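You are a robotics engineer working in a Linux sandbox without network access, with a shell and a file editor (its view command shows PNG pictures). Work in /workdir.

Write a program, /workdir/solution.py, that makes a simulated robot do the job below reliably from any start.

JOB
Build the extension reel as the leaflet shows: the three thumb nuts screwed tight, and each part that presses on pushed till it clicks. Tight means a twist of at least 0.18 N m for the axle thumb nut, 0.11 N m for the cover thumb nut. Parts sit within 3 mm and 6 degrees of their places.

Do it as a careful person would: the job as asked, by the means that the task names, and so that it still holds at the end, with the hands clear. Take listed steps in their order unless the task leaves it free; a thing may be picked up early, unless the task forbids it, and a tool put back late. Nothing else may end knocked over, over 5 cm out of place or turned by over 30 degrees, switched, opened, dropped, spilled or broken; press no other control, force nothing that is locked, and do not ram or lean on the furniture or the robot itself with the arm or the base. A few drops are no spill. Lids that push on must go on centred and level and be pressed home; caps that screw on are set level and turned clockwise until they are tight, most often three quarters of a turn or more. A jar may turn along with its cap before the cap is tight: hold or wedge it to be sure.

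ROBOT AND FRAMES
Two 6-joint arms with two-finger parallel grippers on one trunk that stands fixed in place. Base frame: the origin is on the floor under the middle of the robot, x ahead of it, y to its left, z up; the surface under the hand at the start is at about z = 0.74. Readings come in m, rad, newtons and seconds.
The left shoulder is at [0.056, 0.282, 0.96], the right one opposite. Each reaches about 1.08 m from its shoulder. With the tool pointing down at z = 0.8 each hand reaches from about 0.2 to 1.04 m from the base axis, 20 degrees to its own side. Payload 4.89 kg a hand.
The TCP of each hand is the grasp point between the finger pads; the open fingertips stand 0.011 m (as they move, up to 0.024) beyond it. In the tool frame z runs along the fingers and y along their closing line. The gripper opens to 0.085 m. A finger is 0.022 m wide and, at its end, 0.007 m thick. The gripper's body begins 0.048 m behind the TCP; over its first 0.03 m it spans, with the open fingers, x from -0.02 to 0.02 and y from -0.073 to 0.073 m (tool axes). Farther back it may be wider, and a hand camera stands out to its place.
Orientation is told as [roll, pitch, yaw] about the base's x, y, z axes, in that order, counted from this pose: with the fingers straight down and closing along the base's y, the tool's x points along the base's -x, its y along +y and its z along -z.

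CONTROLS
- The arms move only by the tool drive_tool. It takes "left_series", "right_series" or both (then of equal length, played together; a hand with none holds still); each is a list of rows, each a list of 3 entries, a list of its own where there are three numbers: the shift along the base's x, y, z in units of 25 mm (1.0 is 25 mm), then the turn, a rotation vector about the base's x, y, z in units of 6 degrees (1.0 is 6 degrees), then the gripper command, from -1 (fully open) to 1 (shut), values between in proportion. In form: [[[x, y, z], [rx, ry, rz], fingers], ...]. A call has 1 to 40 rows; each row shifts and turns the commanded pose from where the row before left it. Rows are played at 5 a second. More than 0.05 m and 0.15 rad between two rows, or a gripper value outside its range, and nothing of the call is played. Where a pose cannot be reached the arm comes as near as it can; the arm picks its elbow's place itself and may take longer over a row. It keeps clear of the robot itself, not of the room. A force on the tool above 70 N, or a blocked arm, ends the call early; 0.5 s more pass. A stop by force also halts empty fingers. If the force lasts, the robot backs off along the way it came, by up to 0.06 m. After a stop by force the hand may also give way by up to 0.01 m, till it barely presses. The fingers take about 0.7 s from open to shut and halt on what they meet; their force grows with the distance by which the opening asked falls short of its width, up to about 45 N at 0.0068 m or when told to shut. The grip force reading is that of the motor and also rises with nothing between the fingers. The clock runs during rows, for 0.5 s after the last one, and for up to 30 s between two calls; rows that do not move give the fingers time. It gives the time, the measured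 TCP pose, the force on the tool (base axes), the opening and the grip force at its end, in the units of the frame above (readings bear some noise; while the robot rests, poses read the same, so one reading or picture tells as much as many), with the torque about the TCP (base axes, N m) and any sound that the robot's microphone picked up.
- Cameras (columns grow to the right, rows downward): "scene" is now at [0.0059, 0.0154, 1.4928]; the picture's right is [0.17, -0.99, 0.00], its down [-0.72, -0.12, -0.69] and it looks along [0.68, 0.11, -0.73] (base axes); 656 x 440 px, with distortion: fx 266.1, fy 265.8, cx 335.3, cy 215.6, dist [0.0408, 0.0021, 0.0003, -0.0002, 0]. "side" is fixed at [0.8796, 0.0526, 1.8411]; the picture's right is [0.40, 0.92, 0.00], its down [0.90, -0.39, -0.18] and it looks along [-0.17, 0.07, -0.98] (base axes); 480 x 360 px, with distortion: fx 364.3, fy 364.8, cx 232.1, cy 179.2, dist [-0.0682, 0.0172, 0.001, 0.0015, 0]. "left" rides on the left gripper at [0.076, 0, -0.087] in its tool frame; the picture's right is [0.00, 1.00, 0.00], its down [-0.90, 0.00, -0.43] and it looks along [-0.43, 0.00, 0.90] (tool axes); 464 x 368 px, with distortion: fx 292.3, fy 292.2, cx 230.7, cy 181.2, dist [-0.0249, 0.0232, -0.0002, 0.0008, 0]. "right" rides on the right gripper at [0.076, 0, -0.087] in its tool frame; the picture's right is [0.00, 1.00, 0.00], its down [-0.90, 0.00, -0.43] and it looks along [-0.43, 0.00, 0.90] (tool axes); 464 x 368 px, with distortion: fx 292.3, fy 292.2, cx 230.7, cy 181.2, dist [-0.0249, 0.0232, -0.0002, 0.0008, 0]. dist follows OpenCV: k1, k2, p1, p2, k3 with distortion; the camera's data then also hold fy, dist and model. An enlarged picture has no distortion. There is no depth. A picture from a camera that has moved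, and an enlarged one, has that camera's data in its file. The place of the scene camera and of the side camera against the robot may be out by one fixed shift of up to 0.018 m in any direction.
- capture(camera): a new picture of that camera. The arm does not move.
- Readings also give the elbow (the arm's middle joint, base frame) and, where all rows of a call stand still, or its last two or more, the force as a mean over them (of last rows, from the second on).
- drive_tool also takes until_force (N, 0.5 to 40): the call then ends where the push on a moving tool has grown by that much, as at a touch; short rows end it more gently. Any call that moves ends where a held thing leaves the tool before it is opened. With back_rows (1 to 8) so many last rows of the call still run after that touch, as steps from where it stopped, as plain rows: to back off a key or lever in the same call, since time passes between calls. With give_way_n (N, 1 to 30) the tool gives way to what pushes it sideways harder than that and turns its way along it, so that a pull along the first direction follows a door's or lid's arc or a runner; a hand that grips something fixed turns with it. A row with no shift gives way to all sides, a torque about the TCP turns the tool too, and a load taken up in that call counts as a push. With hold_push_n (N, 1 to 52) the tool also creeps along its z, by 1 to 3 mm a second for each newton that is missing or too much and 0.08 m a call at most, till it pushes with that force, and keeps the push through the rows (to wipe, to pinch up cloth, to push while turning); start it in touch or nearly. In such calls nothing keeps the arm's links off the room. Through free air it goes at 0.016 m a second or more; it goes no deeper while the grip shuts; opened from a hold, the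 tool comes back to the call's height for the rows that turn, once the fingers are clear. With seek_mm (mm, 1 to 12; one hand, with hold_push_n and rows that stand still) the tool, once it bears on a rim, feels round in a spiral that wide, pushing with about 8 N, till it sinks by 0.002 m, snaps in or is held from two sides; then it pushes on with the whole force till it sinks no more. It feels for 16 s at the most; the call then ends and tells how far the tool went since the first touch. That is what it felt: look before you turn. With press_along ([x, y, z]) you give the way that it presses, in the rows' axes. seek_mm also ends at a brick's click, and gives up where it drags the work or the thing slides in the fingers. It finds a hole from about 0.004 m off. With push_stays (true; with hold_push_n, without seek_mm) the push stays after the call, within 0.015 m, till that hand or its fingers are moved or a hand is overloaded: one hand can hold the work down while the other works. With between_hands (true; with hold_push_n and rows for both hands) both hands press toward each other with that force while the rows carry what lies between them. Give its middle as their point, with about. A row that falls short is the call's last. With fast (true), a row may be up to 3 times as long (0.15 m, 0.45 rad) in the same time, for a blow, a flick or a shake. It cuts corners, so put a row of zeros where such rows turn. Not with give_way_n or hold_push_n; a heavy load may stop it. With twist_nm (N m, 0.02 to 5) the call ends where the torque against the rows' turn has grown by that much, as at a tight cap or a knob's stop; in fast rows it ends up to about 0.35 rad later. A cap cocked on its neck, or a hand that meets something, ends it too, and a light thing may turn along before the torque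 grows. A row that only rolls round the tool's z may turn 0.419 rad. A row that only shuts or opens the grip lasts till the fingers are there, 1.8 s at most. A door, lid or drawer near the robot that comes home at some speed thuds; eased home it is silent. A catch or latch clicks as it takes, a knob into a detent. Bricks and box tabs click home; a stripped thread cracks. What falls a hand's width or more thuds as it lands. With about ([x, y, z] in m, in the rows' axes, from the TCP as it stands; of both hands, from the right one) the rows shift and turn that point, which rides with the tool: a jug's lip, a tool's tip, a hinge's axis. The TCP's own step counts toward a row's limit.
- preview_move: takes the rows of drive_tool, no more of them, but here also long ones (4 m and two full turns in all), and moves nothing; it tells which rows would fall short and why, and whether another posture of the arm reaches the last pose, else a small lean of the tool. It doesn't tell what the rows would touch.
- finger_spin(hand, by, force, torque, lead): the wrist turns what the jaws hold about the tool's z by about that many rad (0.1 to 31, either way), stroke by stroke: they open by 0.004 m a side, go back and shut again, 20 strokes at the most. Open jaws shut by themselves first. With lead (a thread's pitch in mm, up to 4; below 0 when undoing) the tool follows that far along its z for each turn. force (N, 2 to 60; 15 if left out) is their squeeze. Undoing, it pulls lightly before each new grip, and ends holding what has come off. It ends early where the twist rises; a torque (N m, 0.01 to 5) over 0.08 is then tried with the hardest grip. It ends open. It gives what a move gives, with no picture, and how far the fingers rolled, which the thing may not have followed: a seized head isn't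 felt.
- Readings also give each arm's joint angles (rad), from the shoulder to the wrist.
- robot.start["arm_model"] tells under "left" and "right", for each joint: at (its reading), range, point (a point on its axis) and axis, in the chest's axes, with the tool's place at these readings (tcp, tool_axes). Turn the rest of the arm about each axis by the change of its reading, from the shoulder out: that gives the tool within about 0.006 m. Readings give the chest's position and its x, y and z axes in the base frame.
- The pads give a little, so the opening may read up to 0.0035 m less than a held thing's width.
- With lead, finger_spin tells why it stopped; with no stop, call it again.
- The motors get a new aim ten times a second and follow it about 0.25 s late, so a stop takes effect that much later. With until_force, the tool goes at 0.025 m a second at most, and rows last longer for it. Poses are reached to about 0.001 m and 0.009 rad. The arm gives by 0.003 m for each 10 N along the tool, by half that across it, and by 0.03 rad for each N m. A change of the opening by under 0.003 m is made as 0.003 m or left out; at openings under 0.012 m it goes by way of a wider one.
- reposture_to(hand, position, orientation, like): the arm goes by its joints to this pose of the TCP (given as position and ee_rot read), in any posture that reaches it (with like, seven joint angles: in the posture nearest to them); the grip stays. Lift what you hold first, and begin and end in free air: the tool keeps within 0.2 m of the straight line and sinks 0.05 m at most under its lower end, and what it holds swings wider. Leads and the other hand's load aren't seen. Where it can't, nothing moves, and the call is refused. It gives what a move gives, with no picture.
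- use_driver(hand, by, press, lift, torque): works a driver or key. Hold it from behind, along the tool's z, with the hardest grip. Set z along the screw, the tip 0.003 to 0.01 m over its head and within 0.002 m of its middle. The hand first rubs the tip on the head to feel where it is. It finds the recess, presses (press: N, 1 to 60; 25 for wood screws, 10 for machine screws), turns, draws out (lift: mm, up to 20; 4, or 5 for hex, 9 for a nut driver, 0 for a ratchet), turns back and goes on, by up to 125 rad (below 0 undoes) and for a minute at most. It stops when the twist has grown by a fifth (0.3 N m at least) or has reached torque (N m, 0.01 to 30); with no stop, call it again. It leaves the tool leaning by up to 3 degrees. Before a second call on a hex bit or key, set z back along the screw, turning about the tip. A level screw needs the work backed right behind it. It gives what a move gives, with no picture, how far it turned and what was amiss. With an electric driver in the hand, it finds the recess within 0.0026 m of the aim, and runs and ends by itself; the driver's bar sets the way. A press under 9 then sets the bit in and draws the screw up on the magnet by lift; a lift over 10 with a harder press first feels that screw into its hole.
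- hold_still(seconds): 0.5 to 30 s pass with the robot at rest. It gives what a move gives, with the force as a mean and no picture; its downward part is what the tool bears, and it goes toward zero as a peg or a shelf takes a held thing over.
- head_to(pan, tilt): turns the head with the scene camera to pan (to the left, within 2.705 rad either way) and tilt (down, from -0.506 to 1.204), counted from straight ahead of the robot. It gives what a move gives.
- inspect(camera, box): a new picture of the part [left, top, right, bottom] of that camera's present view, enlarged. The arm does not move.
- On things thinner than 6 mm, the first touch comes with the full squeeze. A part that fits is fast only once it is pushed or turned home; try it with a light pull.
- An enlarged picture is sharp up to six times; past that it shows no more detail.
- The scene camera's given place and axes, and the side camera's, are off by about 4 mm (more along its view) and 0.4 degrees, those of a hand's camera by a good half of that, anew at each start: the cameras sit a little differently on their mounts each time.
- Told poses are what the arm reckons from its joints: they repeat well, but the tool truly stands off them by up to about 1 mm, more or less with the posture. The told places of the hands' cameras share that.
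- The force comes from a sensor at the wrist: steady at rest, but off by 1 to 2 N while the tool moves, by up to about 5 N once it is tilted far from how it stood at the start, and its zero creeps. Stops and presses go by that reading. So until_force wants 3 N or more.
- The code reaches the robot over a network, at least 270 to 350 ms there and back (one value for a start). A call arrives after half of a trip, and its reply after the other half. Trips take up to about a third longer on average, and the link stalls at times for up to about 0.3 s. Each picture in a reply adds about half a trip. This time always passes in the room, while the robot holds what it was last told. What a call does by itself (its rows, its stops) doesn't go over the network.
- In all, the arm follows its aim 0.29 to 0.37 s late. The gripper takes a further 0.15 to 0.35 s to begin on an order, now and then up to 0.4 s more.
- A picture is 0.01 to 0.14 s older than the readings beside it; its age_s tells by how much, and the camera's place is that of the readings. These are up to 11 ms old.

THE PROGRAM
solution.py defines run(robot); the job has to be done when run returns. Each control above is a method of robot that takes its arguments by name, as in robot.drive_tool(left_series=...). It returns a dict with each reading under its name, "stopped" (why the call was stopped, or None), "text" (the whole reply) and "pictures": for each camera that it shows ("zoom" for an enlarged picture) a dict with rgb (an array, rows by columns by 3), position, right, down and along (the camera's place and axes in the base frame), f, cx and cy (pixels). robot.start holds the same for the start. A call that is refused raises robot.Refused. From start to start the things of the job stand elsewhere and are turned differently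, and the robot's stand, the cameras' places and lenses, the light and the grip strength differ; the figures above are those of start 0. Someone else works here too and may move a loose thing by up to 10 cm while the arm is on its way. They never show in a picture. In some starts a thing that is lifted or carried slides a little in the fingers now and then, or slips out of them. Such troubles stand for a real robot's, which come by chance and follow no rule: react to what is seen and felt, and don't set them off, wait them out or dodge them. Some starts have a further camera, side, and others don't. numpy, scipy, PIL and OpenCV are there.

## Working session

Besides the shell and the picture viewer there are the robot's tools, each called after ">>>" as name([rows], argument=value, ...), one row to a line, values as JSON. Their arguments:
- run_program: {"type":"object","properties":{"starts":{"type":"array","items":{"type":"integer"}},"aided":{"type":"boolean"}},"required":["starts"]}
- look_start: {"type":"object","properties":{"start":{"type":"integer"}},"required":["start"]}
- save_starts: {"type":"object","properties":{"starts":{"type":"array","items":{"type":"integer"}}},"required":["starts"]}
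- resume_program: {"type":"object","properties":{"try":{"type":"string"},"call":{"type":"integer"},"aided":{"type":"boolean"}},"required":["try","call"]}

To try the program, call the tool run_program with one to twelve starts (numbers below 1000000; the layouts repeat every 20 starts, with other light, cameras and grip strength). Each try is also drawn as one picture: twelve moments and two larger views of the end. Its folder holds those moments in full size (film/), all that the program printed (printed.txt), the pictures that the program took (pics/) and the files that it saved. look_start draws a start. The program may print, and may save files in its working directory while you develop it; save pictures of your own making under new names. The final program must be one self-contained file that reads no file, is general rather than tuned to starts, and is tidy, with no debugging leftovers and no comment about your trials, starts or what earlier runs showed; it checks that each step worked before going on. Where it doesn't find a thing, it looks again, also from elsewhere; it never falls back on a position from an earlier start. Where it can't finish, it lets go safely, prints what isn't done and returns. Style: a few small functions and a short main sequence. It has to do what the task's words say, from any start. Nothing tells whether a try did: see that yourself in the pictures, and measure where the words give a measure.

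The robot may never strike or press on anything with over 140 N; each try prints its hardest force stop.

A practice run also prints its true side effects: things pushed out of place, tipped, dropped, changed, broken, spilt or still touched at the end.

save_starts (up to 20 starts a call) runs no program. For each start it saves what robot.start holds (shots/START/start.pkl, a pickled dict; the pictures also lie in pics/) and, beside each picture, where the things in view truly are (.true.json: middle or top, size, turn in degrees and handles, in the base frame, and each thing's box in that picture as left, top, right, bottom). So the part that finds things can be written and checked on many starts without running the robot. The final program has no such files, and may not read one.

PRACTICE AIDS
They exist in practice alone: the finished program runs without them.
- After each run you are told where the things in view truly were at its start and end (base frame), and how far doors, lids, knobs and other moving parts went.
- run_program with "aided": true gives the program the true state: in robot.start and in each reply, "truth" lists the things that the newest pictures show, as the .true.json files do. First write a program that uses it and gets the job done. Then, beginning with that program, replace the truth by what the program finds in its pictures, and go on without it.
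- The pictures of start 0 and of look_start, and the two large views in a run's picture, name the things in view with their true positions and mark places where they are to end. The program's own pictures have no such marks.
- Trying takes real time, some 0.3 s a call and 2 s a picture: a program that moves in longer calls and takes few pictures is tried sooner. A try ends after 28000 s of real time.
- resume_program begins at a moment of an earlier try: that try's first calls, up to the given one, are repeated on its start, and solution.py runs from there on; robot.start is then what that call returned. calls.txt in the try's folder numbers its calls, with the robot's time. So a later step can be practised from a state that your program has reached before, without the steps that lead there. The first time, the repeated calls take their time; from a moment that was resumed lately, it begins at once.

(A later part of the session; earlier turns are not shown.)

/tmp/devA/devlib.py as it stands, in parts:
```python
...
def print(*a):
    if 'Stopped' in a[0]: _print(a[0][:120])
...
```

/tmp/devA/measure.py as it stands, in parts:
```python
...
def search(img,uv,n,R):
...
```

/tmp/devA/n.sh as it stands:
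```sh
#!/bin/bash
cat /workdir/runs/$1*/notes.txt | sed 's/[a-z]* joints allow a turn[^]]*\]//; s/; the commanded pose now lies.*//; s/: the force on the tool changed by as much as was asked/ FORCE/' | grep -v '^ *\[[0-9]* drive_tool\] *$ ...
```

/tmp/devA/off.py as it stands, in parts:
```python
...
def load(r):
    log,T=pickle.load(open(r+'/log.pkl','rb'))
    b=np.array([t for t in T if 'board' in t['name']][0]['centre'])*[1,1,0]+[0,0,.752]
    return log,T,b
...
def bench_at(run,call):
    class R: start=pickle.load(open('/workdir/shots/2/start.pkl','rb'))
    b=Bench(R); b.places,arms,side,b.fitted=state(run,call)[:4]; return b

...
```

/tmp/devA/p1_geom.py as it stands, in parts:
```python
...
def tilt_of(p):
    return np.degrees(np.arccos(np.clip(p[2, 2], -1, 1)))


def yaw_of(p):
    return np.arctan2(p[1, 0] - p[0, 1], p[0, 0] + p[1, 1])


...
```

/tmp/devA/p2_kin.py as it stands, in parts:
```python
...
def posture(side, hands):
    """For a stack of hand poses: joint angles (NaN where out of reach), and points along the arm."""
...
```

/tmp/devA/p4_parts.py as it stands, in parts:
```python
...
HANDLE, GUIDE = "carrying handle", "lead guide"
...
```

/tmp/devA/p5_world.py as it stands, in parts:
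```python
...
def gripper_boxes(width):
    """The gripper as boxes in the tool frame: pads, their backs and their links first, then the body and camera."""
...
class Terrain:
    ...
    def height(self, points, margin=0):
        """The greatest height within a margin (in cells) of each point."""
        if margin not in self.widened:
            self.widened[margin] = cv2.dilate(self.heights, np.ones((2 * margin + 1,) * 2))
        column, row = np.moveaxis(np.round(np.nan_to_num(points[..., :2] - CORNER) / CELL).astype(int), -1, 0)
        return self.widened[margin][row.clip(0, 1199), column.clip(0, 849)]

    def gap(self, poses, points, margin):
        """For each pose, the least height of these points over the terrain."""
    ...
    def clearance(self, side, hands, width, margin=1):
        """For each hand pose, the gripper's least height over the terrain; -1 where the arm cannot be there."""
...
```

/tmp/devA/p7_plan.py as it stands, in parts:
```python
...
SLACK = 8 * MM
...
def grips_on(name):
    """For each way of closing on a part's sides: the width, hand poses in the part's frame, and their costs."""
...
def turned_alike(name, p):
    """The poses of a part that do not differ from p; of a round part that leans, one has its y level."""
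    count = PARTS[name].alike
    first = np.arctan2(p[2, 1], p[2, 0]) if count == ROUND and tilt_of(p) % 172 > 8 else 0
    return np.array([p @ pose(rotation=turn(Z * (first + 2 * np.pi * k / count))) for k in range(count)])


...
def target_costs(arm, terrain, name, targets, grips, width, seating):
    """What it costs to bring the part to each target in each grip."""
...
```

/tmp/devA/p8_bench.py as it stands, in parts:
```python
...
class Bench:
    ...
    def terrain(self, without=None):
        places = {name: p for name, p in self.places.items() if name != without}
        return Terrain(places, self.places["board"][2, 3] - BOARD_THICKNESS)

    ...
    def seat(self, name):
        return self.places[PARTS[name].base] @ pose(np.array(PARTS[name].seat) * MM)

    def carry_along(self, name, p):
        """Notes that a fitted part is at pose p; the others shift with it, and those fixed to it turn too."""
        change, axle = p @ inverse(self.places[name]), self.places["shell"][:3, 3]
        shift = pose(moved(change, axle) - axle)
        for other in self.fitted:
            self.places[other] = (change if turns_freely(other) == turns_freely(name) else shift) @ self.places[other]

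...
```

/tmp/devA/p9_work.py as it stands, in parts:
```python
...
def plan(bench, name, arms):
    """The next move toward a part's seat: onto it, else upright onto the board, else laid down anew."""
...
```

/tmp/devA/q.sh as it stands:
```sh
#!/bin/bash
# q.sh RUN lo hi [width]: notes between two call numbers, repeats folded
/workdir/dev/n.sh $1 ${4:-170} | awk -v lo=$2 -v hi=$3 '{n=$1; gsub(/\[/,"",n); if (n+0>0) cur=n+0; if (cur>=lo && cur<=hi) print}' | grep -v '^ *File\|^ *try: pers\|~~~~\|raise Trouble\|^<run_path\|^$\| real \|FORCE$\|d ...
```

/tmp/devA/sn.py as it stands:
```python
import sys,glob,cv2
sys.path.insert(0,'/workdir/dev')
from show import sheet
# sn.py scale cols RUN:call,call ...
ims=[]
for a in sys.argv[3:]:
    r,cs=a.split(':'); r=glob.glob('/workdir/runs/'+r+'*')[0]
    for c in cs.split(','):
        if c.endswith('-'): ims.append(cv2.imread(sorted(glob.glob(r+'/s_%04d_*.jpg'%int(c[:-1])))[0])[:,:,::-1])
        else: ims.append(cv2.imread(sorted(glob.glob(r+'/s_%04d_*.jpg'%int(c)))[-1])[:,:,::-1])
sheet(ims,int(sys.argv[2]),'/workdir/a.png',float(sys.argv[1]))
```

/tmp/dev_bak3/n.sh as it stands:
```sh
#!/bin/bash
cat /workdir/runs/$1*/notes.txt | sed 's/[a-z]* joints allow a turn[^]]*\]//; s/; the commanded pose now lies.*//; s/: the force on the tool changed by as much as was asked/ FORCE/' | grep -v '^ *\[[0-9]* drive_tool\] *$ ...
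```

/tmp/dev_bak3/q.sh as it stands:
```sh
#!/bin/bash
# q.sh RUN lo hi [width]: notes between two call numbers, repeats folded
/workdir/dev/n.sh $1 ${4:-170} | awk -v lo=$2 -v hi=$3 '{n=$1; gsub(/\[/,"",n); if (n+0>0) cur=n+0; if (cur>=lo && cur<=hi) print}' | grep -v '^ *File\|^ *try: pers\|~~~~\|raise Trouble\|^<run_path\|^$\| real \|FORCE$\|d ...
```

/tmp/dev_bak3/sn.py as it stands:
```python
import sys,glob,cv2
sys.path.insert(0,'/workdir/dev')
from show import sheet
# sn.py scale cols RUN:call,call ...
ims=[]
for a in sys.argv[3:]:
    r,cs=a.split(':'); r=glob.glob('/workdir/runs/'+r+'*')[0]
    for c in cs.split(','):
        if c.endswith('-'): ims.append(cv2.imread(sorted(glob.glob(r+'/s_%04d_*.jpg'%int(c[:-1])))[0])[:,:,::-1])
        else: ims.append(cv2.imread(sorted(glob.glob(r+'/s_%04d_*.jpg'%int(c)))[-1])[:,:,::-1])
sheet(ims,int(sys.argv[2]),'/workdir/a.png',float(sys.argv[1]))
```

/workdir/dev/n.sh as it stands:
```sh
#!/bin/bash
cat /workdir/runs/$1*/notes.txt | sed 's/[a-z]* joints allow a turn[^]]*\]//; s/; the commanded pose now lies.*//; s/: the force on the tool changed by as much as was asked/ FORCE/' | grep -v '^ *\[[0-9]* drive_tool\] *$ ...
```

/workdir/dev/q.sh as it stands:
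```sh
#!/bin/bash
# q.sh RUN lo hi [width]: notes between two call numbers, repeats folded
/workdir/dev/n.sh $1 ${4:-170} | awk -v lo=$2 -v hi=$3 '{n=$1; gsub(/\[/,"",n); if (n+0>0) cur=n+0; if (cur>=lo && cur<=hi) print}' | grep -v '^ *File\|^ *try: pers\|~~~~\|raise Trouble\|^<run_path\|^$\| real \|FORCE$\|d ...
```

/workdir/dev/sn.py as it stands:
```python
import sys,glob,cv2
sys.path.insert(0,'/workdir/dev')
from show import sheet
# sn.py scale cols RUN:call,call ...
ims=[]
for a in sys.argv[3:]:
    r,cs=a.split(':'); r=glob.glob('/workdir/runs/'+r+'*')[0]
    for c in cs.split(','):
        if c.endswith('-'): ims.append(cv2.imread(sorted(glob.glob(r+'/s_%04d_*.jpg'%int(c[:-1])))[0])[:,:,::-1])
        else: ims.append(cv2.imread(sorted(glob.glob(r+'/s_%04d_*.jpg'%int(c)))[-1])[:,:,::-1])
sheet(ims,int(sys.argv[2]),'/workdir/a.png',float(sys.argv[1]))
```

View /workdir/a.png

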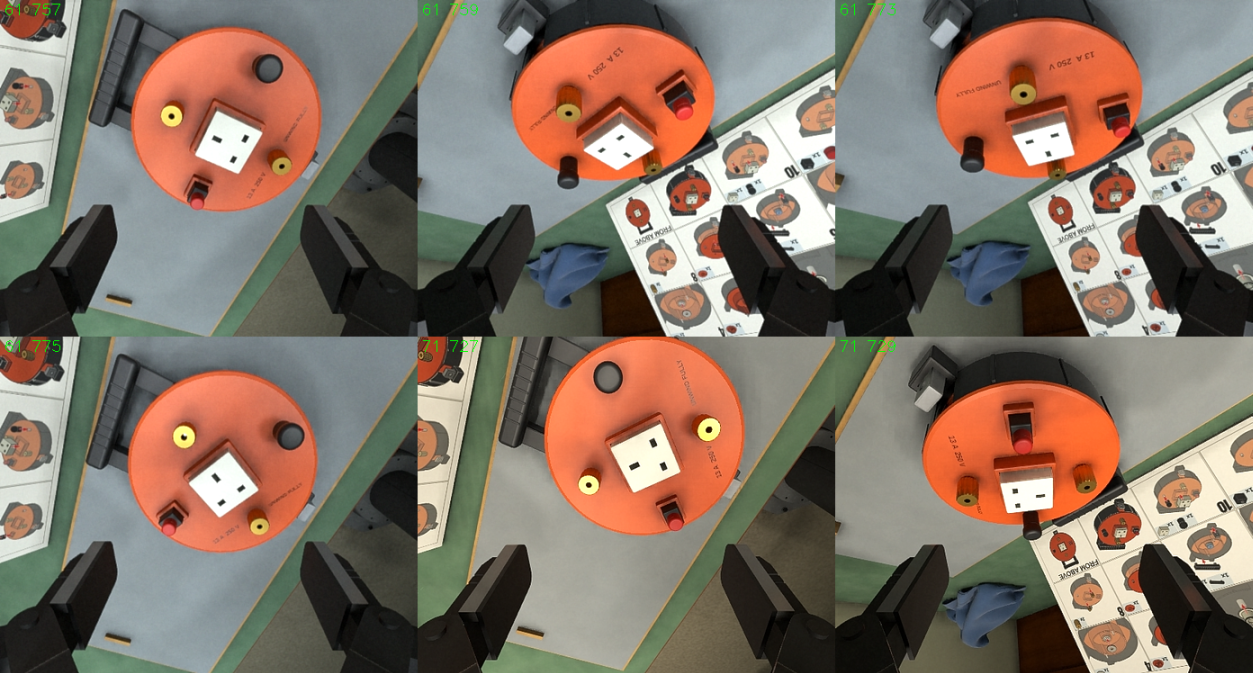

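```bash
cd /workdir && dev/q.sh 017_start74 270 400 170 | head -60
```

```text
275 788s follow shell [ 0.56 0.74 -0.3 ] -0.11 (0.75 898.65)
280 802s measure carrying handle right [0.34 0.33 0.47] tilt 90.69 (0.72 498.93)
280 802s PLAN carrying handle right hand over hand over 1.09 lean 90.00 pick 22.40 tips [ 3. -20.5 25. ]
282 808s pregrasp [ 0.43 -0.22 0. ] (0.67 235.46)
285 814s grip carrying handle 20.00 20.00 37.7 [-1.9 -0.9 0.7]
288 820s hold [-0.18 -0.45 -0.13] [ 0.08 -0.09 -0.17] (0.56 151.51) 20.00
288 820s handover 1.18 [[-0. -0.56 -0.83]
 [ 0. 0.01 0.04]] [[ 0.92 0.39 0. ]
 [-0.02 -0.03 0.02]]
291 826s taker sees [ 0.39 -2.38 -0.59] [ 0.04 -0.51 0.11] (0.58 158.36)
293 832s grip carrying handle 20.00 20.00 37.7 [ 2.7 -2. -2.4]
298 844s SLID [(np.float64(0.5247918943695674), np.float64(170.2814697265625)), (np.float64(0.38051177408093606), np.float64(97.2322265625))]
298 844s hold [ 0.01 0.56 -0. ] [ 0.24 -0.09 0.02] (0.53 171.12) 20.00
300 850s set down [ 0.06 0.06 -1.17]
306 862s measure carrying handle left [-0.59 -0.28 0.48] tilt 0.00 (0.88 542.66)
306 862s PLAN carrying handle left stand stand 0.12 lean 0.00 pick 0.00 tips [ 0. 0. 18.]
308 868s pregrasp [ 0.18 0.27 -0. ] (0.93 297.56)
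311 874s grip carrying handle 20.00 20.00 38.0 [ 0. -0.6 0.3]
314 878s hold [-0.18 0.42 -0.11] [ 0.19 -0.12 0.13] (0.83 231.24) 20.00
316 883s set down [ 0.11 -0.87 -0.31]
322 895s measure carrying handle left [-0.26 0.29 -0.87] tilt 0.00 (0.91 559.31)
322 895s PLAN carrying handle left stand stand 0.12 lean 0.00 pick 0.00 tips [ 0. 0. 18.]
324 900s pregrasp [ 0.21 0.31 -0. ] (0.93 294.83)
327 907s grip carrying handle 20.00 20.00 37.9 [-0.2 -1.4 -0.1]
330 910s hold [-0.15 -0.12 -0.09] [-0.11 -0.26 0.03] (0.83 240.10) 20.00
332 915s set down [-0.15 0.37 -1.02]
338 927s measure carrying handle left [-0.1 -0.39 0.27] tilt 0.00 (0.89 553.42)
338 927s PLAN carrying handle left stand stand 0.12 lean 0.00 pick 0.00 tips [ 0. 0. 18.]
340 932s pregrasp [ 0.19 0.19 -0. ] (0.93 286.12)
343 939s grip carrying handle 20.00 20.00 38.0 [-0.1 -1.4 0.1]
346 942s hold [-0.24 0.23 -0.16] [ 0.1 -0.11 0.06] (0.79 231.85) 20.00
348 947s set down [ 0.67 0.19 -0.75]
354 960s measure carrying handle left [-0.1 -0.26 0.4 ] tilt 0.00 (0.89 526.84)
354 960s PLAN carrying handle left stand stand 0.12 lean 0.00 pick 0.00 tips [ 0. 0. 18.]
356 965s pregrasp [-0.13 0.29 -0. ] (0.93 274.15)
359 972s grip carrying handle 20.00 20.00 38.3 [-0.3 -1.1 0.5]
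362 975s hold [ 0.25 -0.17 0.2 ] [-0.17 0.14 0.02] (0.82 236.44) 20.00
364 980s set down [-0.17 -0.07 -0.14]
370 992s measure carrying handle left [ 0.48 0.85 -0.65] tilt 0.00 (0.88 559.24)
370 992s PLAN carrying handle left stand stand 0.12 lean 0.00 pick 0.00 tips [ 0. 0. 18.]
372 997s pregrasp [ 0.14 0.04 -0. ] (0.93 298.59)
375 1004s grip carrying handle 20.00 20.00 37.8 [-0.6 -0.6 0.7]
378 1007s hold [-0.43 0.43 -0.3 ] [ 0.23 -0.19 0.1 ] (0.84 242.93) 20.00
380 1012s set down [ 0.55 0.37 -0.69]
386 1024s measure carrying handle left [ 0.08 -0.44 -0.28] tilt 0.00 (0.89 551.50)
386 1024s PLAN carrying handle left stand stand 0.12 lean 0.00 pick 0.00 tips [ 0. 0. 18.]
388 1030s pregrasp [-0.09 0.22 -0. ] (0.93 301.19)
391 1036s grip carrying handle 20.00 20.30 37.5 [ 0.2 -1.5 0.5]
394 1039s hold [ 0.05 -0.51 0.05] [-0.45 -0.34 0.03] (0.84 251.16) 20.30
396 1044s set down [ 0.47 -0.36 -1.23]
```

```bash
cd /workdir/dev && cat > t14.py <<'EOF'
from off import *
b=bench_at('017_start74',300)
for k,p in b.places.items(): print(k,p[:3,3],round(np.degrees(yaw_of(p))),round(tilt_of(p)))
t=b.terrain(HANDLE); seats=turned_alike(HANDLE,b.seat(HANDLE)); (w,grips,costs),=grips_on(HANDLE)
for arm in b.arms:
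    c=target_costs(arm,t,HANDLE,seats,grips,w,True); print(arm.side,np.isfinite(c).sum())
    hands=(seats@grips[:,None]).reshape(-1,4,4); ok=hands[:,2,2]<-.8
    a,bones=posture(arm.side,hands[ok]); print(np.isfinite(a[:,0]).sum(), (bones[...,2]-.065-t.height(bones,42)).max(0), t.clearance(arm.side,hands[ok],w+SLACK).max())
EOF
python3 t14.py; grep -h "fitted" ../runs/017*/notes.txt | grep -c True;  grep  "fitted" ../runs/017*/notes.txt | grep False; python3 sn.py 0.9 3 017_start73:672,688,757; python3 - <<'EOF'
import json,glob
for f in glob.glob('/workdir/shots/14/pics/*.true.json'):
    for t in json.load(open(f))['things']:
        if 'leaflet' in t['name']: print(t)
EOF
```

```text
shell [0.69 0.03 0.75] 0 0
board [0.7  0.03 0.75] 0 0
leaflet [0.88 0.03 0.74] 0 0
drum cover [ 0.74 -0.19  0.75] 0 0
carrying handle [ 0.58 -0.33  0.76] 78 89
socket module [0.56 0.43 0.75] 73 23
crank grip [ 0.79 -0.42  0.75] 180 85
thermal cutout [ 0.64 -0.41  0.75] 25 90
cover thumb nut 1 [ 0.7  -0.39  0.74] 28 0
cover thumb nut 2 [ 0.55 -0.12  0.75] -132 0
reset button [ 0.67 -0.45  0.74] 16 0
lead guide [0.87 0.3  0.75] 143 76
bearing bush [0.69 0.03 0.76] 1 0
reel drum [0.69 0.03 0.76] 1 0
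axle washer [0.69 0.03 0.79] 0 0
axle thumb nut [0.69 0.03 0.79] 0 1
left 666
676 [ nan  nan 0.23 0.17 0.17 0.1 ] 0.016613606599032663
right 510
574 [ nan  nan 0.2  0.17 0.17 0.1 ] 0.016613606599032663
154
../runs/017_start61/notes.txt:724 2150s fitted crank grip [-0.25 -0.03  0.36] tilt 0.00 (0.87 379.44) False
../runs/017_start62/notes.txt:732 2215s fitted crank grip [-0.08 -0.1   0.42] tilt 1.70 (0.83 347.92) False
../runs/017_start64/notes.txt:771 2177s fitted crank grip [-0.09 -0.21  0.95] tilt 0.70 (0.87 383.94) False
../runs/017_start65/notes.txt:702 2150s fitted crank grip [ 0.04 -0.09  1.07] tilt 0.00 (0.86 385.53) False
../runs/017_start66/notes.txt:698 2063s fitted crank grip [-0.13  0.23  1.57] tilt 0.00 (0.86 366.43) False
../runs/017_start67/notes.txt:508 1631s fitted cover thumb nut 2 [0.05 0.36 0.51] tilt 0.14 (0.87 465.80) False
../runs/017_start67/notes.txt:671 2019s fitted crank grip [ 0.05 -0.01  0.64] tilt 0.43 (0.88 378.50) False
../runs/017_start69/notes.txt:574 1806s fitted cover thumb nut 2 [ 0.21 -0.82  0.84] tilt 0.43 (0.79 411.13) False
../runs/017_start69/notes.txt:737 2196s fitted crank grip [ 0.22 -0.05  1.12] tilt 0.00 (0.88 381.41) False
../runs/017_start71/notes.txt:693 2109s fitted crank grip [-0.07 -0.19  0.67] tilt 0.53 (0.88 381.48) False
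../runs/017_start73/notes.txt:672 2108s fitted crank grip [ 0.06 -0.27  2.41] tilt 0.46 (0.87 389.27) False
../runs/017_start73/notes.txt:885 2668s fitted crank grip [-0.06 -0.35  2.4 ] tilt 3.86 (0.87 397.15) False
../runs/017_start75/notes.txt:757 2273s fitted crank grip [ 0.04 -0.03  1.  ] tilt 0.00 (0.84 366.79) False
```

View /workdir/a.png

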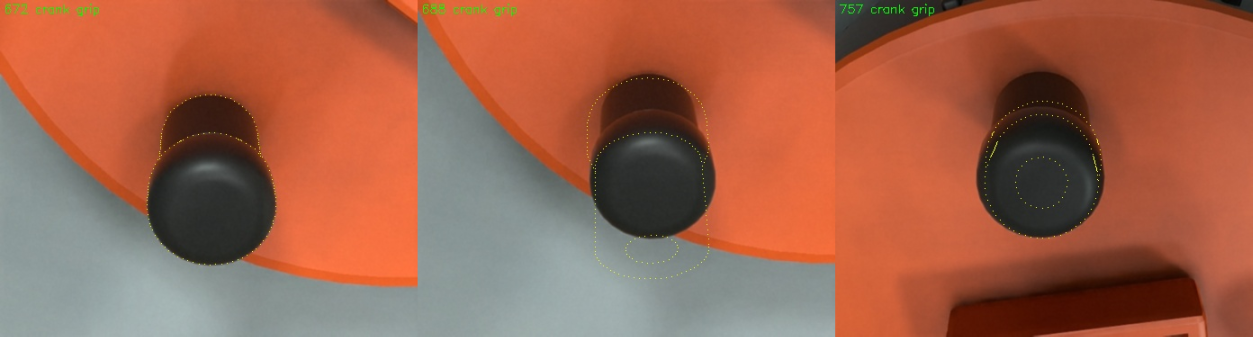

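```bash
cd /workdir/dev && cat > t14.py <<'EOF'
from off import *
b=bench_at('017_start74',300)
S=pickle.load(open('/workdir/runs/017_start74/snaps.pkl','rb'))
for s in S:
    if 270<s[0]<330: print(s[0],s[1],s[3][:3,3]*1e3,tilt_of(s[3]),np.degrees(yaw_of(s[3])), np.linalg.det(s[3][:3,:3]))
sh=[s for s in S if s[0]==275][0][3]
b.carry_along('shell',sh)
b.places[HANDLE]=[s for s in S if s[0]==306][0][3]
m,k=plan(b,HANDLE,b.arms); print(k,m.cost)
t=b.terrain(HANDLE); seats=turned_alike(HANDLE,b.seat(HANDLE)); (w,grips,costs),=grips_on(HANDLE)
for arm in b.arms:
    c=target_costs(arm,t,HANDLE,seats,grips,w,True); print(arm.side,np.isfinite(c).sum())
    hands=(seats@grips[:,None]).reshape(-1,4,4); ok=hands[:,2,2]<-.8
    pads = np.vstack(gripper_boxes(w)[:2] + gripper_boxes(w + SLACK)[:2])
    print(t.gap(hands[ok],pads,1).max(), t.clearance(arm.side,hands[ok],w+SLACK).max())
EOF
python3 t14.py; ./q.sh 017_start74 255 282
```

```text
275 shell [692.42  28.84 751.86] 0.040544835140767066 0.035619414050308905 0.9999999999504889
280 carrying handle [ 575.56 -327.56  761.92] 90.68981633935933 77.89207134859814 0.999999999999999
288 hold [577.07  78.51 960.91] 39.93748948863925 -0.2564107311774302 1.0
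291 taker [577.45  76.13 960.33] 39.42357005105628 -0.1329143159378223 1.0
298 hold [673.4  247.83 787.4 ] 0.6044181583178065 90.08316915774971 1.0000000000000002
306 carrying handle [674.29 248.1  751.4 ] 4.9008392154980203e-05 89.86132858315838 0.9999999999999994
314 hold [744.37 308.76 787.41] 0.2520533739513699 -90.36501738263522 0.9999999999999992
322 carrying handle [743.75 307.64 750.94] 5.3672424419449865e-05 -89.85906801159031 1.0000000000000004
stand 0.1202259338087465
left 0
0.03374269516668882 -0.011844313858488498
right 0
0.03374269516668882 -0.012375581929276458
259 750s find_again shell [-1.09 -1.56 -0.79] 0.24 (0.62 388.07)
263 760s find_again reel drum [-0.06 0.04 0.49] 0.50 (0.82 1233.98)
269 776s follow shell [-0.08 0.12 0.29] 0.12 (0.83 383.52)
269 776s fitted axle thumb nut [-0.13 0.12 0.19] tilt 1.37 (0.75 437.30) True
269 776s standing axle thumb nut [-0.13 0.12 0.19] [0.53 1.3 0.01]
269 776s KEPT fitting the axle thumb nut
275 788s follow shell [ 0.56 0.74 -0.3 ] -0.11 (0.75 898.65)
280 802s measure carrying handle right [0.34 0.33 0.47] tilt 90.69 (0.72 498.93)
280 802s PLAN carrying handle right hand over hand over 1.09 lean 90.00 pick 22.40 tips [ 3. -20.5 25. ]
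282 808s pregrasp [ 0.43 -0.22 0. ] (0.67 235.46)
```

```bash
cd /workdir/dev && ./q.sh 017_start68 178 240 190; ./q.sh 017_start62 150 200 190 | head -30;  ./q.sh 017_start62 350 372 190; ./q.sh 017_start62 415 450 190;  ./q.sh 017_start62 738 770 190; ./q.sh 017_start64 285 330 190
```

```text
180 441s follow shell [-0.22 0.3 0.28] -0.88 (0.75 1416.23)
180 441s fitted reel drum [ 0.17 -0.06 -0.32] tilt 0.15 (0.80 893.67) True
180 441s standing reel drum [ 0.17 -0.06 0.1 ] [ 0.06 -0.13 0.84]
180 441s KEPT fitting the reel drum
184 451s follow shell [ 0. -0.33 0.13] 0.13 (0.71 219.86)
188 462s measure axle washer left [ 0.11 0.04 -0.05] tilt 0.00 (0.93 524.74)
188 462s PLAN axle washer left seat seat 1.24 lean 0.00 pick 0.00 tips [ 0. 0. -1.5]
190 466s pregrasp [-0.05 -0.1 -0. ] (0.88 286.57)
193 473s grip axle washer 31.00 31.90 50.2 [-0.2 0.9 0.2]
 [194 drive_tool] | stopped in row 4 (left hand): the held thing left the tool; the commanded pose is now the measured one
194 475s TROUBLE the axle washer did not come up with the hand
206 496s identify axle washer [0.78 0.29 0.76] tilt 0.00 (0.91 268.79) True 1.34
210 507s follow shell [ 0.03 -0.11 0.09] -0.38 (0.71 222.54)
214 517s measure axle washer left [ 0.07 0.1 -0.27] tilt 0.00 (0.95 565.17)
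214 517s PLAN axle washer left seat seat 1.24 lean 0.00 pick 0.00 tips [ 0. 0. -1.5]
216 522s pregrasp [-0. 0.08 -0. ] (0.87 280.68)
219 529s grip axle washer 31.00 30.40 49.2 [-0.4 0.8 0.3]
 [221 drive_tool] | heard: thud | stopped in row 7 (left hand): the held thing left the tool; the commanded pose is now the measured one
221 533s TROUBLE the left arm was stopped in row 7 (left hand): the held thing left the tool; the commanded pose is now the measured one
233 553s identify axle washer [0.77 0.24 0.75] tilt 0.00 (0.90 162.34) True 1.33
233 553s TROUBLE the axle washer cannot be gripped where it lies
237 564s find_again shell [-0.16 0.54 -0.47] 0.40 (0.64 403.36)
152 378s follow shell [-0.15 0.05 0.16] 0.44 (0.61 187.54)
152 378s fitted bearing bush [ 0.37 -0.21 0.07] tilt 0.35 (0.83 685.60) True
152 378s standing bearing bush [ 0.37 -0.21 0.07] [-0.17 0.35 -1.55]
152 378s KEPT fitting the bearing bush
156 386s follow shell [ 0.35 -0.25 -0.27] 0.00 (0.68 226.65)
160 395s measure reel drum left [ 0. 0.28 -0.13] tilt 0.00 (0.76 1169.58)
160 395s PLAN reel drum left seat seat 0.42 lean 0.00 pick 0.00 tips [0. 0. 7.]
162 401s pregrasp [-0.2 0.12 0.01] (0.70 531.41)
165 408s grip reel drum 35.00 36.00 42.3 [-1.4 0.8 -0.1]
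 [166 drive_tool] | stopped in row 4 (left hand): the held thing left the tool; the commanded pose is now the measured one
166 409s TROUBLE the reel drum did not come up with the hand
178 432s identify reel drum [0.75 0.14 0.75] tilt 0.00 (0.74 775.46) True 26.58
182 449s follow shell [-0.31 -0.01 0.18] 0.00 (0.73 253.59)
186 458s measure reel drum left [ 0.06 -0.15 0.3 ] tilt 0.00 (0.76 1138.51)
186 458s PLAN reel drum left seat seat 0.42 lean 0.00 pick 0.00 tips [0. 0. 7.]
188 464s pregrasp [-0.03 0.05 0.01] (0.70 513.57)
191 470s grip reel drum 35.00 36.00 39.2 [-2.1 1.5 0.6]
194 477s hold [ 0.22 -0.16 -0.02] [ 0.05 0.1 -0.14] (0.71 507.35) 36.00
196 483s at [-0.03 0.25 0.01] [-0.9 0.3 0.4]
198 487s KEPT reel drum in
353 1019s measure lead guide right [1.17 2.04 2.08] tilt 0.00 (0.60 232.42)
353 1019s PLAN lead guide right seat seat 0.57 lean 0.00 pick 0.00 tips [-3. 0. 19.5]
355 1029s pregrasp [ 0.54 -0.01 -0. ] (0.60 122.97)
358 1036s grip lead guide 22.00 22.10 48.1 [-0.6 0.4 0.4]
361 1042s hold [-0.38 0.14 -0.28] [-0.79 -0.11 0.01] (0.57 103.23) 22.10
366 1052s at [-0.05 0.13 -3.07] [0. 0.2 1.3]
366 1052s TROUBLE the place for the lead guide is not where it was
418 1188s follow reel drum [2.37 1.57 2.03] 0.87 (0.81 1386.67)
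422 1198s measure drum cover right [ 0.51 -0.09 0.09] tilt 0.00 (0.82 981.76)
422 1198s PLAN drum cover right seat seat 0.12 lean 0.00 pick 0.00 tips [0. 0. 7.5]
424 1201s pregrasp [-0.49 -0.31 -0. ] (0.76 420.44)
427 1207s grip drum cover 54.20 46.30 0.0 [-0.1 0. 0.7]
428 1208s TROUBLE the fingers missed the drum cover
436 1222s follow reel drum [-0.25 -0.1 0.14] -0.02 (0.82 1330.60)
440 1231s measure drum cover right [-45.6 23.27 -0.75] tilt 0.00 (0.74 692.22)
440 1231s PLAN drum cover right seat seat 0.34 lean 0.00 pick 0.00 tips [0. 0. 7.5]
442 1238s pregrasp [-1.6 0.48 0.02] (0.75 431.80)
445 1244s grip drum cover 54.20 55.20 39.1 [-0.8 0.4 0.4]
448 1251s hold [-0.4 0.26 -0.42] [ 0.13 -0.09 -0.16] (0.75 433.74) 55.20
450 1256s at [ 0.34 -0.12 -0.69] [-0.4 0. 1. ]
741 2243s measure socket module left [-0.08 -0.07 0.37] tilt 0.00 (0.80 635.61)
741 2243s PLAN socket module left seat seat 1.04 lean 0.00 pick 0.00 tips [ 0. 0. 18.]
743 2247s pregrasp [0.32 0.08 0. ] (0.83 350.12)
746 2253s grip socket module 46.00 46.10 47.8 [-0.3 1.6 1. ]
 [747 drive_tool] | stopped in row 4 (left hand): the held thing left the tool; the commanded pose is now the measured one
747 2255s TROUBLE the socket module did not come up with the hand
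759 2276s identify socket module [0.81 0.28 0.75] tilt 0.00 (0.79 470.70) True 11.38
763 2288s follow drum cover [-0. -0.1 -0.03] 0.05 (0.82 652.09)
767 2299s measure socket module left [0.12 0.08 0.33] tilt 0.00 (0.81 672.37)
767 2299s PLAN socket module left seat seat 1.10 lean 0.00 pick 0.00 tips [ 0. 0. 18.]
769 2304s pregrasp [-0.17 -0.09 0.01] (0.81 382.30)
286 824s measure carrying handle left [-0.77 -2.29 -1.11] tilt 89.62 (0.71 478.62)
286 824s PLAN carrying handle left hand over hand over 1.15 lean 90.00 pick 22.66 tips [ 3. 20.5 25. ]
288 828s pregrasp [ 0.23 0.11 -0. ] (0.63 223.01)
291 834s grip carrying handle 20.00 20.00 36.0 [ 0.1 -1. 0.1]
294 840s SLID [(np.float64(0.5365546615944031), np.float64(151.9240295410156)), (np.float64(0.4774698963627271), np.float64(110.65757446289062))]
294 840s hold [ 0.18 -0.37 0.16] [0.5 0.08 0.56] (0.53 151.97) 20.00
294 840s handover 1.28 [[ 0. 0.71 -0.71]
 [-0. -0.01 0.04]] [[ 0.92 -0.39 0.01]
 [-0.02 0.03 0.02]]
297 847s taker sees [ 0. -0.49 -1.28] [-0.54 -0.1 0.24] (0.39 63.41)
299 853s grip carrying handle 20.00 20.00 36.1 [-0.1 0.5 1.9]
304 865s SLID [(np.float64(0.3204456583658854), np.float64(51.683135986328125)), (np.float64(0.5438725435281102), np.float64(74.45071716308594))]
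304 865s hold [-1.17 -0.56 -0.77] [ 0.02 -0.35 0.92] (0.32 51.68) 20.00
304 865s TROUBLE the carrying handle does not sit in the fingers as it should
315 890s follow shell [ 0.43 -0.71 -1.07] -0.52 (0.72 822.45)
319 900s measure carrying handle left [ 2.29 -0.81 1.02] tilt 0.00 (0.83 551.74)
319 900s PLAN carrying handle left seat seat 0.60 lean 0.00 pick 0.00 tips [ 0. 0. 18.]
321 904s pregrasp [-0.04 0.44 -0. ] (0.87 273.51)
324 911s grip carrying handle 20.00 20.00 40.9 [0.5 0.5 0.3]
327 918s hold [-0.18 -0.05 -0.12] [-0.08 0.17 0.73] (0.63 127.82) 20.00
329 923s at [-0.05 0.29 1.29] [ 1.3 -0.4 -0.3]
 [330 drive_tool] | heard: snap
330 926s press 10 -1.50 [-0.9 0.5 9. ] True
330 926s at [-0.14 -0.1 -0.21] [-0.9 0.5 9. ]
```

```bash
cd /workdir/dev && grep -h "touch\|calibrated" ../runs/017*/notes.txt | cut -c1-150; ./q.sh 017_start62 366 400 190
```

```text
25 47s touch 0.80 [-0.1  0.4 -0.1]
26 48s calibrated left [743.24 -19.13 751.69] 0.05 (0.76 3271.66) [-0.3   1.28  1.63 -1.5  -0.4  -0.59]
56 102s touch 0.78 [0.2 0.1 1. ]
57 103s calibrated right [742.71 -19.64 751.58] -0.15 (0.73 2963.98) [ 1.04  0.67 -0.73 -1.27 -2.11 -1.26]
   [464 drive_tool] right joints allow a turn about the tool's z of: [3.142, -2.967] | the right tool went since the first touch: [-0.0017, -0.0019, -
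25 46s touch 0.73 [-0.4  0.   1.6]
26 48s calibrated left [692.5  -69.99 751.  ] -0.26 (0.75 3158.12) [-0.    1.78  1.64  1.37 -1.68  1.9 ]
56 100s touch 0.97 [-0.3  0.4  0.6]
57 102s calibrated right [694.93 -68.36 753.01] 0.35 (0.75 3181.92) [-1.13  0.2   3.75 -1.45  1.11 -2.17]
   [314 drive_tool] right joints allow a turn about the tool's z of: [4.363, -1.571] | the right tool went since the first touch: [0.0011, 0.0003, -0.
25 42s touch 0.90 [-0.2 -0.3 -0.7]
26 44s calibrated left [743.08  29.02 752.12] -0.86 (0.73 3057.45) [ 1.22 -1.57  4.47  3.31 -6.85 10.44]
56 100s touch 1.83 [-0.1  0.5  0.5]
57 101s calibrated right [743.34  31.06 752.95] -0.30 (0.74 3056.53) [ 1.16  2.58 -0.38  0.99 -0.95  0.14]
   [715 drive_tool] left joints allow a turn about the tool's z of: [2.967, -2.967] | the left tool went since the first touch: [0.0001, 0.0001, -0.00
25 48s touch 1.64 [ 0.6 -0.6  0.7]
26 50s calibrated left [642.6  -20.53 751.87] -0.29 (0.69 2726.23) [-0.68  2.32 -2.09 -1.68 -0.06  4.31]
56 109s touch 0.49 [0.2 0.1 0.7]
57 111s calibrated right [644.04 -19.39 752.07] 0.07 (0.74 3007.29) [ 1.47 -1.45 -0.95  2.03  2.24  3.13]
   [148 drive_tool] left joints allow a turn about the tool's z of: [2.618, -3.316] | the left tool went since the first touch: [0.0007, 0.0022, -0.00
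   [178 drive_tool] left joints allow a turn about the tool's z of: [3.491, -2.443] | the left tool went since the first touch: [0.001, 0.0011, -0.022
   [208 drive_tool] left joints allow a turn about the tool's z of: [2.967, -3.142] | the left tool went since the first touch: [0.0, 0.0003, -0.0147]
   [331 drive_tool] left joints allow a turn about the tool's z of: [1.571, -4.363] | the left tool went since the first touch: [0.0025, -0.0011, -0.0
25 44s touch 0.74 [0.4 0.2 0.5]
26 46s calibrated left [793.87  29.17 751.55] -0.01 (0.73 3054.84) [-1.01 -0.56 -4.43 -0.66  1.29 -3.02]
56 95s touch 0.67 [-0.6 -0.4  0.7]
57 97s calibrated right [792.31  30.79 752.82] -0.09 (0.74 3111.40) [-1.95  0.37  1.73  2.61 -4.21 -0.03]
   [172 drive_tool] left joints allow a turn about the tool's z of: [3.316, -2.618] | the left tool went since the first touch: [0.0003, 0.0002, -0.02
   [641 drive_tool] right joints allow a turn about the tool's z of: [3.316, -2.618] | the right tool went since the first touch: [-0.0005, 0.0007, 0.
25 45s touch 1.31 [-0.2  0.4  1.9]
26 46s calibrated left [692.64  79.64 751.64] 0.10 (0.76 3279.63) [ 0.78 -0.12  1.83  0.37  0.27  3.7 ]
56 97s touch 0.03 [0.1 0.  0.8]
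57 98s calibrated right [693.27  81.06 752.21] 0.03 (0.77 3250.00) [-1.38  1.11 -0.77  0.57 -1.43  0.88]
   [172 drive_tool] left joints allow a turn about the tool's z of: [3.316, -2.618] | the left tool went since the first touch: [-0.0035, -0.0003, -0.
25 45s touch -0.13 [-0.4  1.1  0.7]
26 47s calibrated left [743.43 -68.92 751.67] -0.54 (0.75 3193.30) [ 1.49 -0.04 -3.08 -0.58 -4.7   7.45]
56 98s touch 0.03 [0.2 0.1 1.2]
57 100s calibrated right [742.45 -70.98 751.48] -0.09 (0.73 2987.77) [-0.01  1.51  4.93 -1.39 -1.48  0.87]
25 44s touch 1.20 [-0.4 -0.2  0.5]
26 46s calibrated left [694.17 -20.14 751.71] 0.07 (0.75 3191.39) [ 2.86 -0.4  -3.99 -1.84  4.01  3.59]
56 96s touch 0.66 [-0.4  0.1  0.5]
57 98s calibrated right [691.89 -19.16 751.95] 0.08 (0.78 3386.24) [ 0.67  0.52 -1.78  2.57  4.19  1.24]
   [238 drive_tool] left joints allow a turn about the tool's z of: [2.443, -3.665] | the left tool went since the first touch: [-0.0028, 0.0038, -0.0
   [314 drive_tool] left joints allow a turn about the tool's z of: [1.571, -4.363] | the left tool went since the first touch: [0.0029, 0.0, -0.0001]
25 47s touch 0.52 [-1.1 -0.1  4. ]
26 48s calibrated left [693.13  30.37 751.87] 0.09 (0.77 3370.00) [-0.09  0.03  6.09 -5.71  0.68  1.64]
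56 98s touch -0.27 [0.2 0.1 1.3]
57 100s calibrated right [691.92  29.99 751.  ] 0.04 (0.77 3204.08) [ 0.55 -0.06 -0.74 -2.8  -0.57  7.92]
   [637 drive_tool] right joints allow a turn about the tool's z of: [3.142, -2.967] | the right tool went since the first touch: [-0.0009, 0.0034, 0.
25 47s touch 0.69 [-0.3  0.   1.8]
26 49s calibrated left [742.7  -20.13 752.15] -0.13 (0.74 3189.74) [ 0.47 -0.05  2.25 -0.8   0.85 -0.81]
56 107s touch 1.40 [0.2 0.  0.6]
57 109s calibrated right [743.44 -19.18 752.16] 0.08 (0.73 3037.82) [-2.21 -0.1  -2.84 -1.44  0.81 -2.41]
   [146 drive_tool] left joints allow a turn about the tool's z of: [2.967, -3.142] | the left tool went since the first touch: [-0.0011, -0.0005, -0.
   [370 drive_tool] left joints allow a turn about the tool's z of: [3.142, -2.793] | the left tool went since the first touch: [-0.0004, 0.0042, 0.0]
25 44s touch 0.89 [ 0.1 -0.5 -0.5]
26 46s calibrated left [693.55  29.57 751.93] -0.36 (0.75 3097.17) [-0.08 -0.63 -6.53  3.47 -1.52  5.4 ]
56 93s touch 0.75 [-0.5 -0.3  0.3]
57 95s calibrated right [693.08  30.43 752.11] 0.23 (0.75 3124.03) [-2.6  -0.31  1.86 -1.5   5.5  -2.81]
25 48s touch 0.24 [0.3 0.5 0.3]
26 50s calibrated left [792.53 -21.63 751.57] 0.30 (0.71 2965.22) [ 0.09 -1.44 -0.21 -1.95  4.4  -8.71]
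56 102s touch 1.22 [ 0.1 -0.1  0.5]
57 104s calibrated right [792.75 -18.44 752.22] -0.10 (0.71 2782.00) [ 0.9   1.32 -2.91 -0.3   2.6   2.28]
   [146 drive_tool] left joints allow a turn about the tool's z of: [3.142, -2.793] | the left tool went since the first touch: [0.0001, 0.0, -0.0264]
366 1052s at [-0.05 0.13 -3.07] [0. 0.2 1.3]
366 1052s TROUBLE the place for the lead guide is not where it was
376 1083s follow shell [-1.86 -1.12 -2.29] 0.07 (0.63 386.77)
380 1093s measure lead guide left [-1.8 -2.01 0.6 ] tilt 0.00 (0.65 268.12)
380 1093s PLAN lead guide left seat seat 0.58 lean 0.00 pick 0.00 tips [-3. 0. 19.5]
382 1100s pregrasp [ 0.16 0.14 -0. ] (0.64 119.73)
385 1107s grip lead guide 22.00 22.10 47.4 [-0.1 0.5 0. ]
388 1113s SLID [(np.float64(0.4529814707572353), np.float64(90.10012512207031)), (np.float64(0.40201189474094134), np.float64(61.251712036132815))]
388 1113s hold [-0.13 -0.51 -0.09] [ 0.72 0.1 -0.18] (0.47 82.10) 22.10
390 1118s at [ 0.36 0.07 -0.27] [-0.2 -0.1 1.5]
391 1120s press 10 -0.20 [-2. 1. 9.2] False
392 1123s press 16 -0.20 [-3.6 3.1 15.6] False
393 1125s press 22 -0.30 [-4.8 1.4 21.3] False
394 1127s press 28 -0.50 [-6. 2.6 27.6] False
 [395 drive_tool] | heard: snap
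395 1129s press 34 -1.30 [-8.1 6.6 34.1] True
395 1129s at [ 0.49 -0.58 -1.55] [-8.1 6.6 34.1]
397 1134s KEPT lead guide in
```

```bash
cd /workdir/dev && cat > st.py <<'EOF'
import sys,glob,re,collections
import numpy as np
D=collections.defaultdict(list)
for f in sorted(sum([glob.glob('/workdir/runs/'+a+'*/notes.txt') for a in sys.argv[1:]],[])):
    name=None; cur=[]
    for l in open(f):
        if ' PLAN ' in l: name=re.search(r'PLAN (.*?) (left|right)',l)[1].rstrip(' 12'); cur=[]; D[name].append(cur)
        m=re.search(r's +at \[(.*?)\]',l)
        if m: cur.append('%.1f'%float(m[1].split()[2]))
        m=re.search(r'press (\d+) .* True',l)
        if m: cur.append('!'+m[1])
        m=re.search(r'standing (.*?) \[(.*?)\]',l)
        if m and m[1].rstrip(' 12')==name: cur.append('s%.1f'%float(m[2].split()[2]))
        m=re.search(r'twist \S+ (\S+) ',l)
        if m and ' twist ' in l and '[' in l and 'drive' not in l and 'spin' not in l:
            if cur and cur[-1][0]=='t': cur.pop()
            cur.append('t'+m[1])
for k,v in D.items(): print(k,':',' | '.join(' '.join(c) for c in v if c))
EOF
python3 st.py 017
```

```text
bearing bush : 0.4 s0.1 | -0.4 s0.1 | 0.2 s0.3 | 25.1 -1.5 s0.1 | 0.4 s0.2 | 0.2 s0.1 | 0.8 s0.1 | 0.8 s0.3 | -0.1 s0.2 | 27.6 -1.7 s0.1 | 0.6 s0.2 | 26.7 0.4 s0.1
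reel drum : 18.0 -0.3 s0.1 | 0.0 s0.2 | 0.2 s0.1 | 22.2 -0.0 s0.1 | 21.9 -0.4 s0.3 | 22.2 0.1 s0.1 | 0.4 s0.1 | 17.6 -0.8 s0.1 | -0.4 s0.0 | 0.1 s0.1 | -0.3 s0.3 | -0.2 s0.1
axle washer : 0.3 s0.1 | 0.2 s0.3 | -0.1 s0.3 | 15.3 0.4 s0.4 | 0.7 s0.3 | 1.3 s0.7 | 0.2 s0.1 | 0.9 s-0.0 | -0.5 s0.1 | 1.0 s0.1 | 0.1 s0.5
axle thumb nut : 7.6 s7.5 t0.37 s-0.1 | 7.4 s7.3 t0.41 s-0.1 | 7.3 s7.6 t0.32 s0.3 | 7.8 s7.3 t0.31 s-0.0 | 8.5 s7.7 t0.35 s0.2 | 7.6 s7.6 t0.36 s-0.1 | 12.4 6.5 s7.5 t0.32 s0.1 | 8.0 s7.4 t0.36 s0.1 | 7.1 s7.4 t0.36 s0.1 | 7.9 s7.7 t0.31 s0.2 | 8.4 s7.5 t0.31 s0.1
carrying handle : 1.7 !34 -0.1 s-0.2 s-0.2 | 16.5 2.7 !28 1.6 s0.3 s0.3 | 1.3 !10 -0.2 s0.1 s0.1 | 12.9 0.5 !22 -0.8 s0.1 s0.1 | 1.1 !28 -0.4 s0.1 s0.1 | 0.5 !22 -1.0 s-0.1 s-0.1 | 13.3 0.5 !16 -0.6 s0.2 s0.2 | 0.5 !28 -0.8 s0.2 s0.2 | 1.8 !22 0.1 s0.3 s0.3 | 0.5 !22 -1.1 s0.0 s0.0
lead guide : -0.4 !22 -1.9 s-1.1 s-1.1 | -3.1 | -0.3 !34 -1.6 s-1.1 s-1.1 | 0.0 !28 -1.2 s-1.2 s-1.2 | -0.3 !16 -1.4 s-1.2 s-1.2 | 0.4 !16 -1.0 s-1.1 s-1.1 | -0.1 !28 -1.6 s-1.0 s-1.0 | 0.2 !22 -1.1 s-1.2 s-1.2 | 0.1 !22 -1.6 s-1.1 s-1.1 | 12.2 -0.5 !22 -1.6 s-1.1 s-1.1 | -0.3 !22 -1.4 s-1.0 s-1.0
drum cover : -0.2 s0.6 | -0.7 s0.1 | -0.3 s-0.0 | -0.1 s0.0 | -0.7 s0.0 | 0.1 s0.1 | 0.7 s0.6 | 0.3 s0.3 | -0.5 s-0.0 | -0.0 s-0.0
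cover thumb nut : 10.5 4.3 s5.4 t0.19 s0.7 | 4.8 s5.7 t0.19 s1.2 | 4.7 s5.5 t0.20 s0.8 | 4.4 s4.5 t0.19 s-0.3 | 5.2 s4.7 t0.27 s-0.1 | 5.6 s4.9 t0.20 s0.3 | 4.6 s5.0 t0.20 s0.4 | 4.7 s5.0 t0.19 s0.4 | 5.1 s5.0 t0.31 s0.4 | 4.5 s5.3 t0.19 s0.7 | 4.8 s5.0 t0.19 s0.3 | 4.6 s5.1 t0.22 s0.0 | 4.4 s5.6 t0.22 s0.9 | 5.5 s5.7 t0.20 s-0.0 | 4.4 s5.1 t0.19 s0.4 | 5.3 s4.9 t0.20 s0.4 | 5.1 s5.2 t0.19 s0.3 | 5.0 s5.0 t0.25 s0.3 | 5.1 s5.4 t0.28 s0.5 | 5.4 s4.7 t0.25 s0.0
thermal cutout : 2.0 !28 0.6 s0.5 s0.5 | 1.3 !28 -0.4 s0.9 s0.9 | 1.6 !16 0.1 s0.6 s0.6 | 1.5 !22 -0.1 s0.7 s0.7 | 0.8 !22 -0.7 s0.9 s0.9 | 1.4 !22 0.1 s0.7 s0.7 | 0.8 !22 -0.6 s0.8 s0.8 | 1.8 !28 0.3 s0.7 s0.7 | 2.2 !16 0.9 s0.7 s0.7 | 1.1 !22 -0.3 s0.9 s0.9
reset button : 1.3 !10 -0.5 s0.2 s0.2 | 0.7 !16 -0.6 s0.7 s0.7 | 5.8 -0.2 s0.3 s0.3 | 0.7 !16 -0.6 s0.3 s0.3 | 5.1 -0.0 !10 -0.8 s0.5 s0.5 | 0.5 !10 -0.7 s0.1 s0.1 | 1.1 !16 -0.4 s0.2 s0.2 | 5.3 0.9 !10 -0.2 s0.2 s0.2 | 0.8 !10 -0.3 s0.2 s0.2 | 1.0 !10 -0.0 s0.2 s0.2
crank grip : 2.3 !28 0.7 s0.7 s0.7 | 2.0 !28 0.4 s0.4 s0.4 | 1.1 !28 -1.2 s0.0 s0.0 | 1.4 !28 -0.1 s0.0 s0.0 | 1.7 !22 -0.0 s0.0 s0.0 | 2.6 !22 0.6 s0.6 s0.6 | 1.7 !28 0.1 s0.1 s0.1 | 1.6 !22 0.2 s0.2 s0.2 | 1.7 -16.6 | 1.9 -15.7 | 1.1 !22 -0.6 s0.0 s0.0
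socket module : 10.2 !28 0.5 s0.8 s0.8 | 11.6 !34 0.4 s1.1 s1.1 | 11.6 !34 0.3 s0.8 s0.8 | 9.9 !22 0.2 s0.6 s0.6 | 12.0 !28 0.7 s0.9 s0.9 | 11.4 !28 0.7 s0.8 s0.8 | 11.3 !28 0.8 s0.8 s0.8 | 11.6 !34 0.2 s0.5 s0.5 | 11.6 !28 0.9 s0.7 s0.7
```

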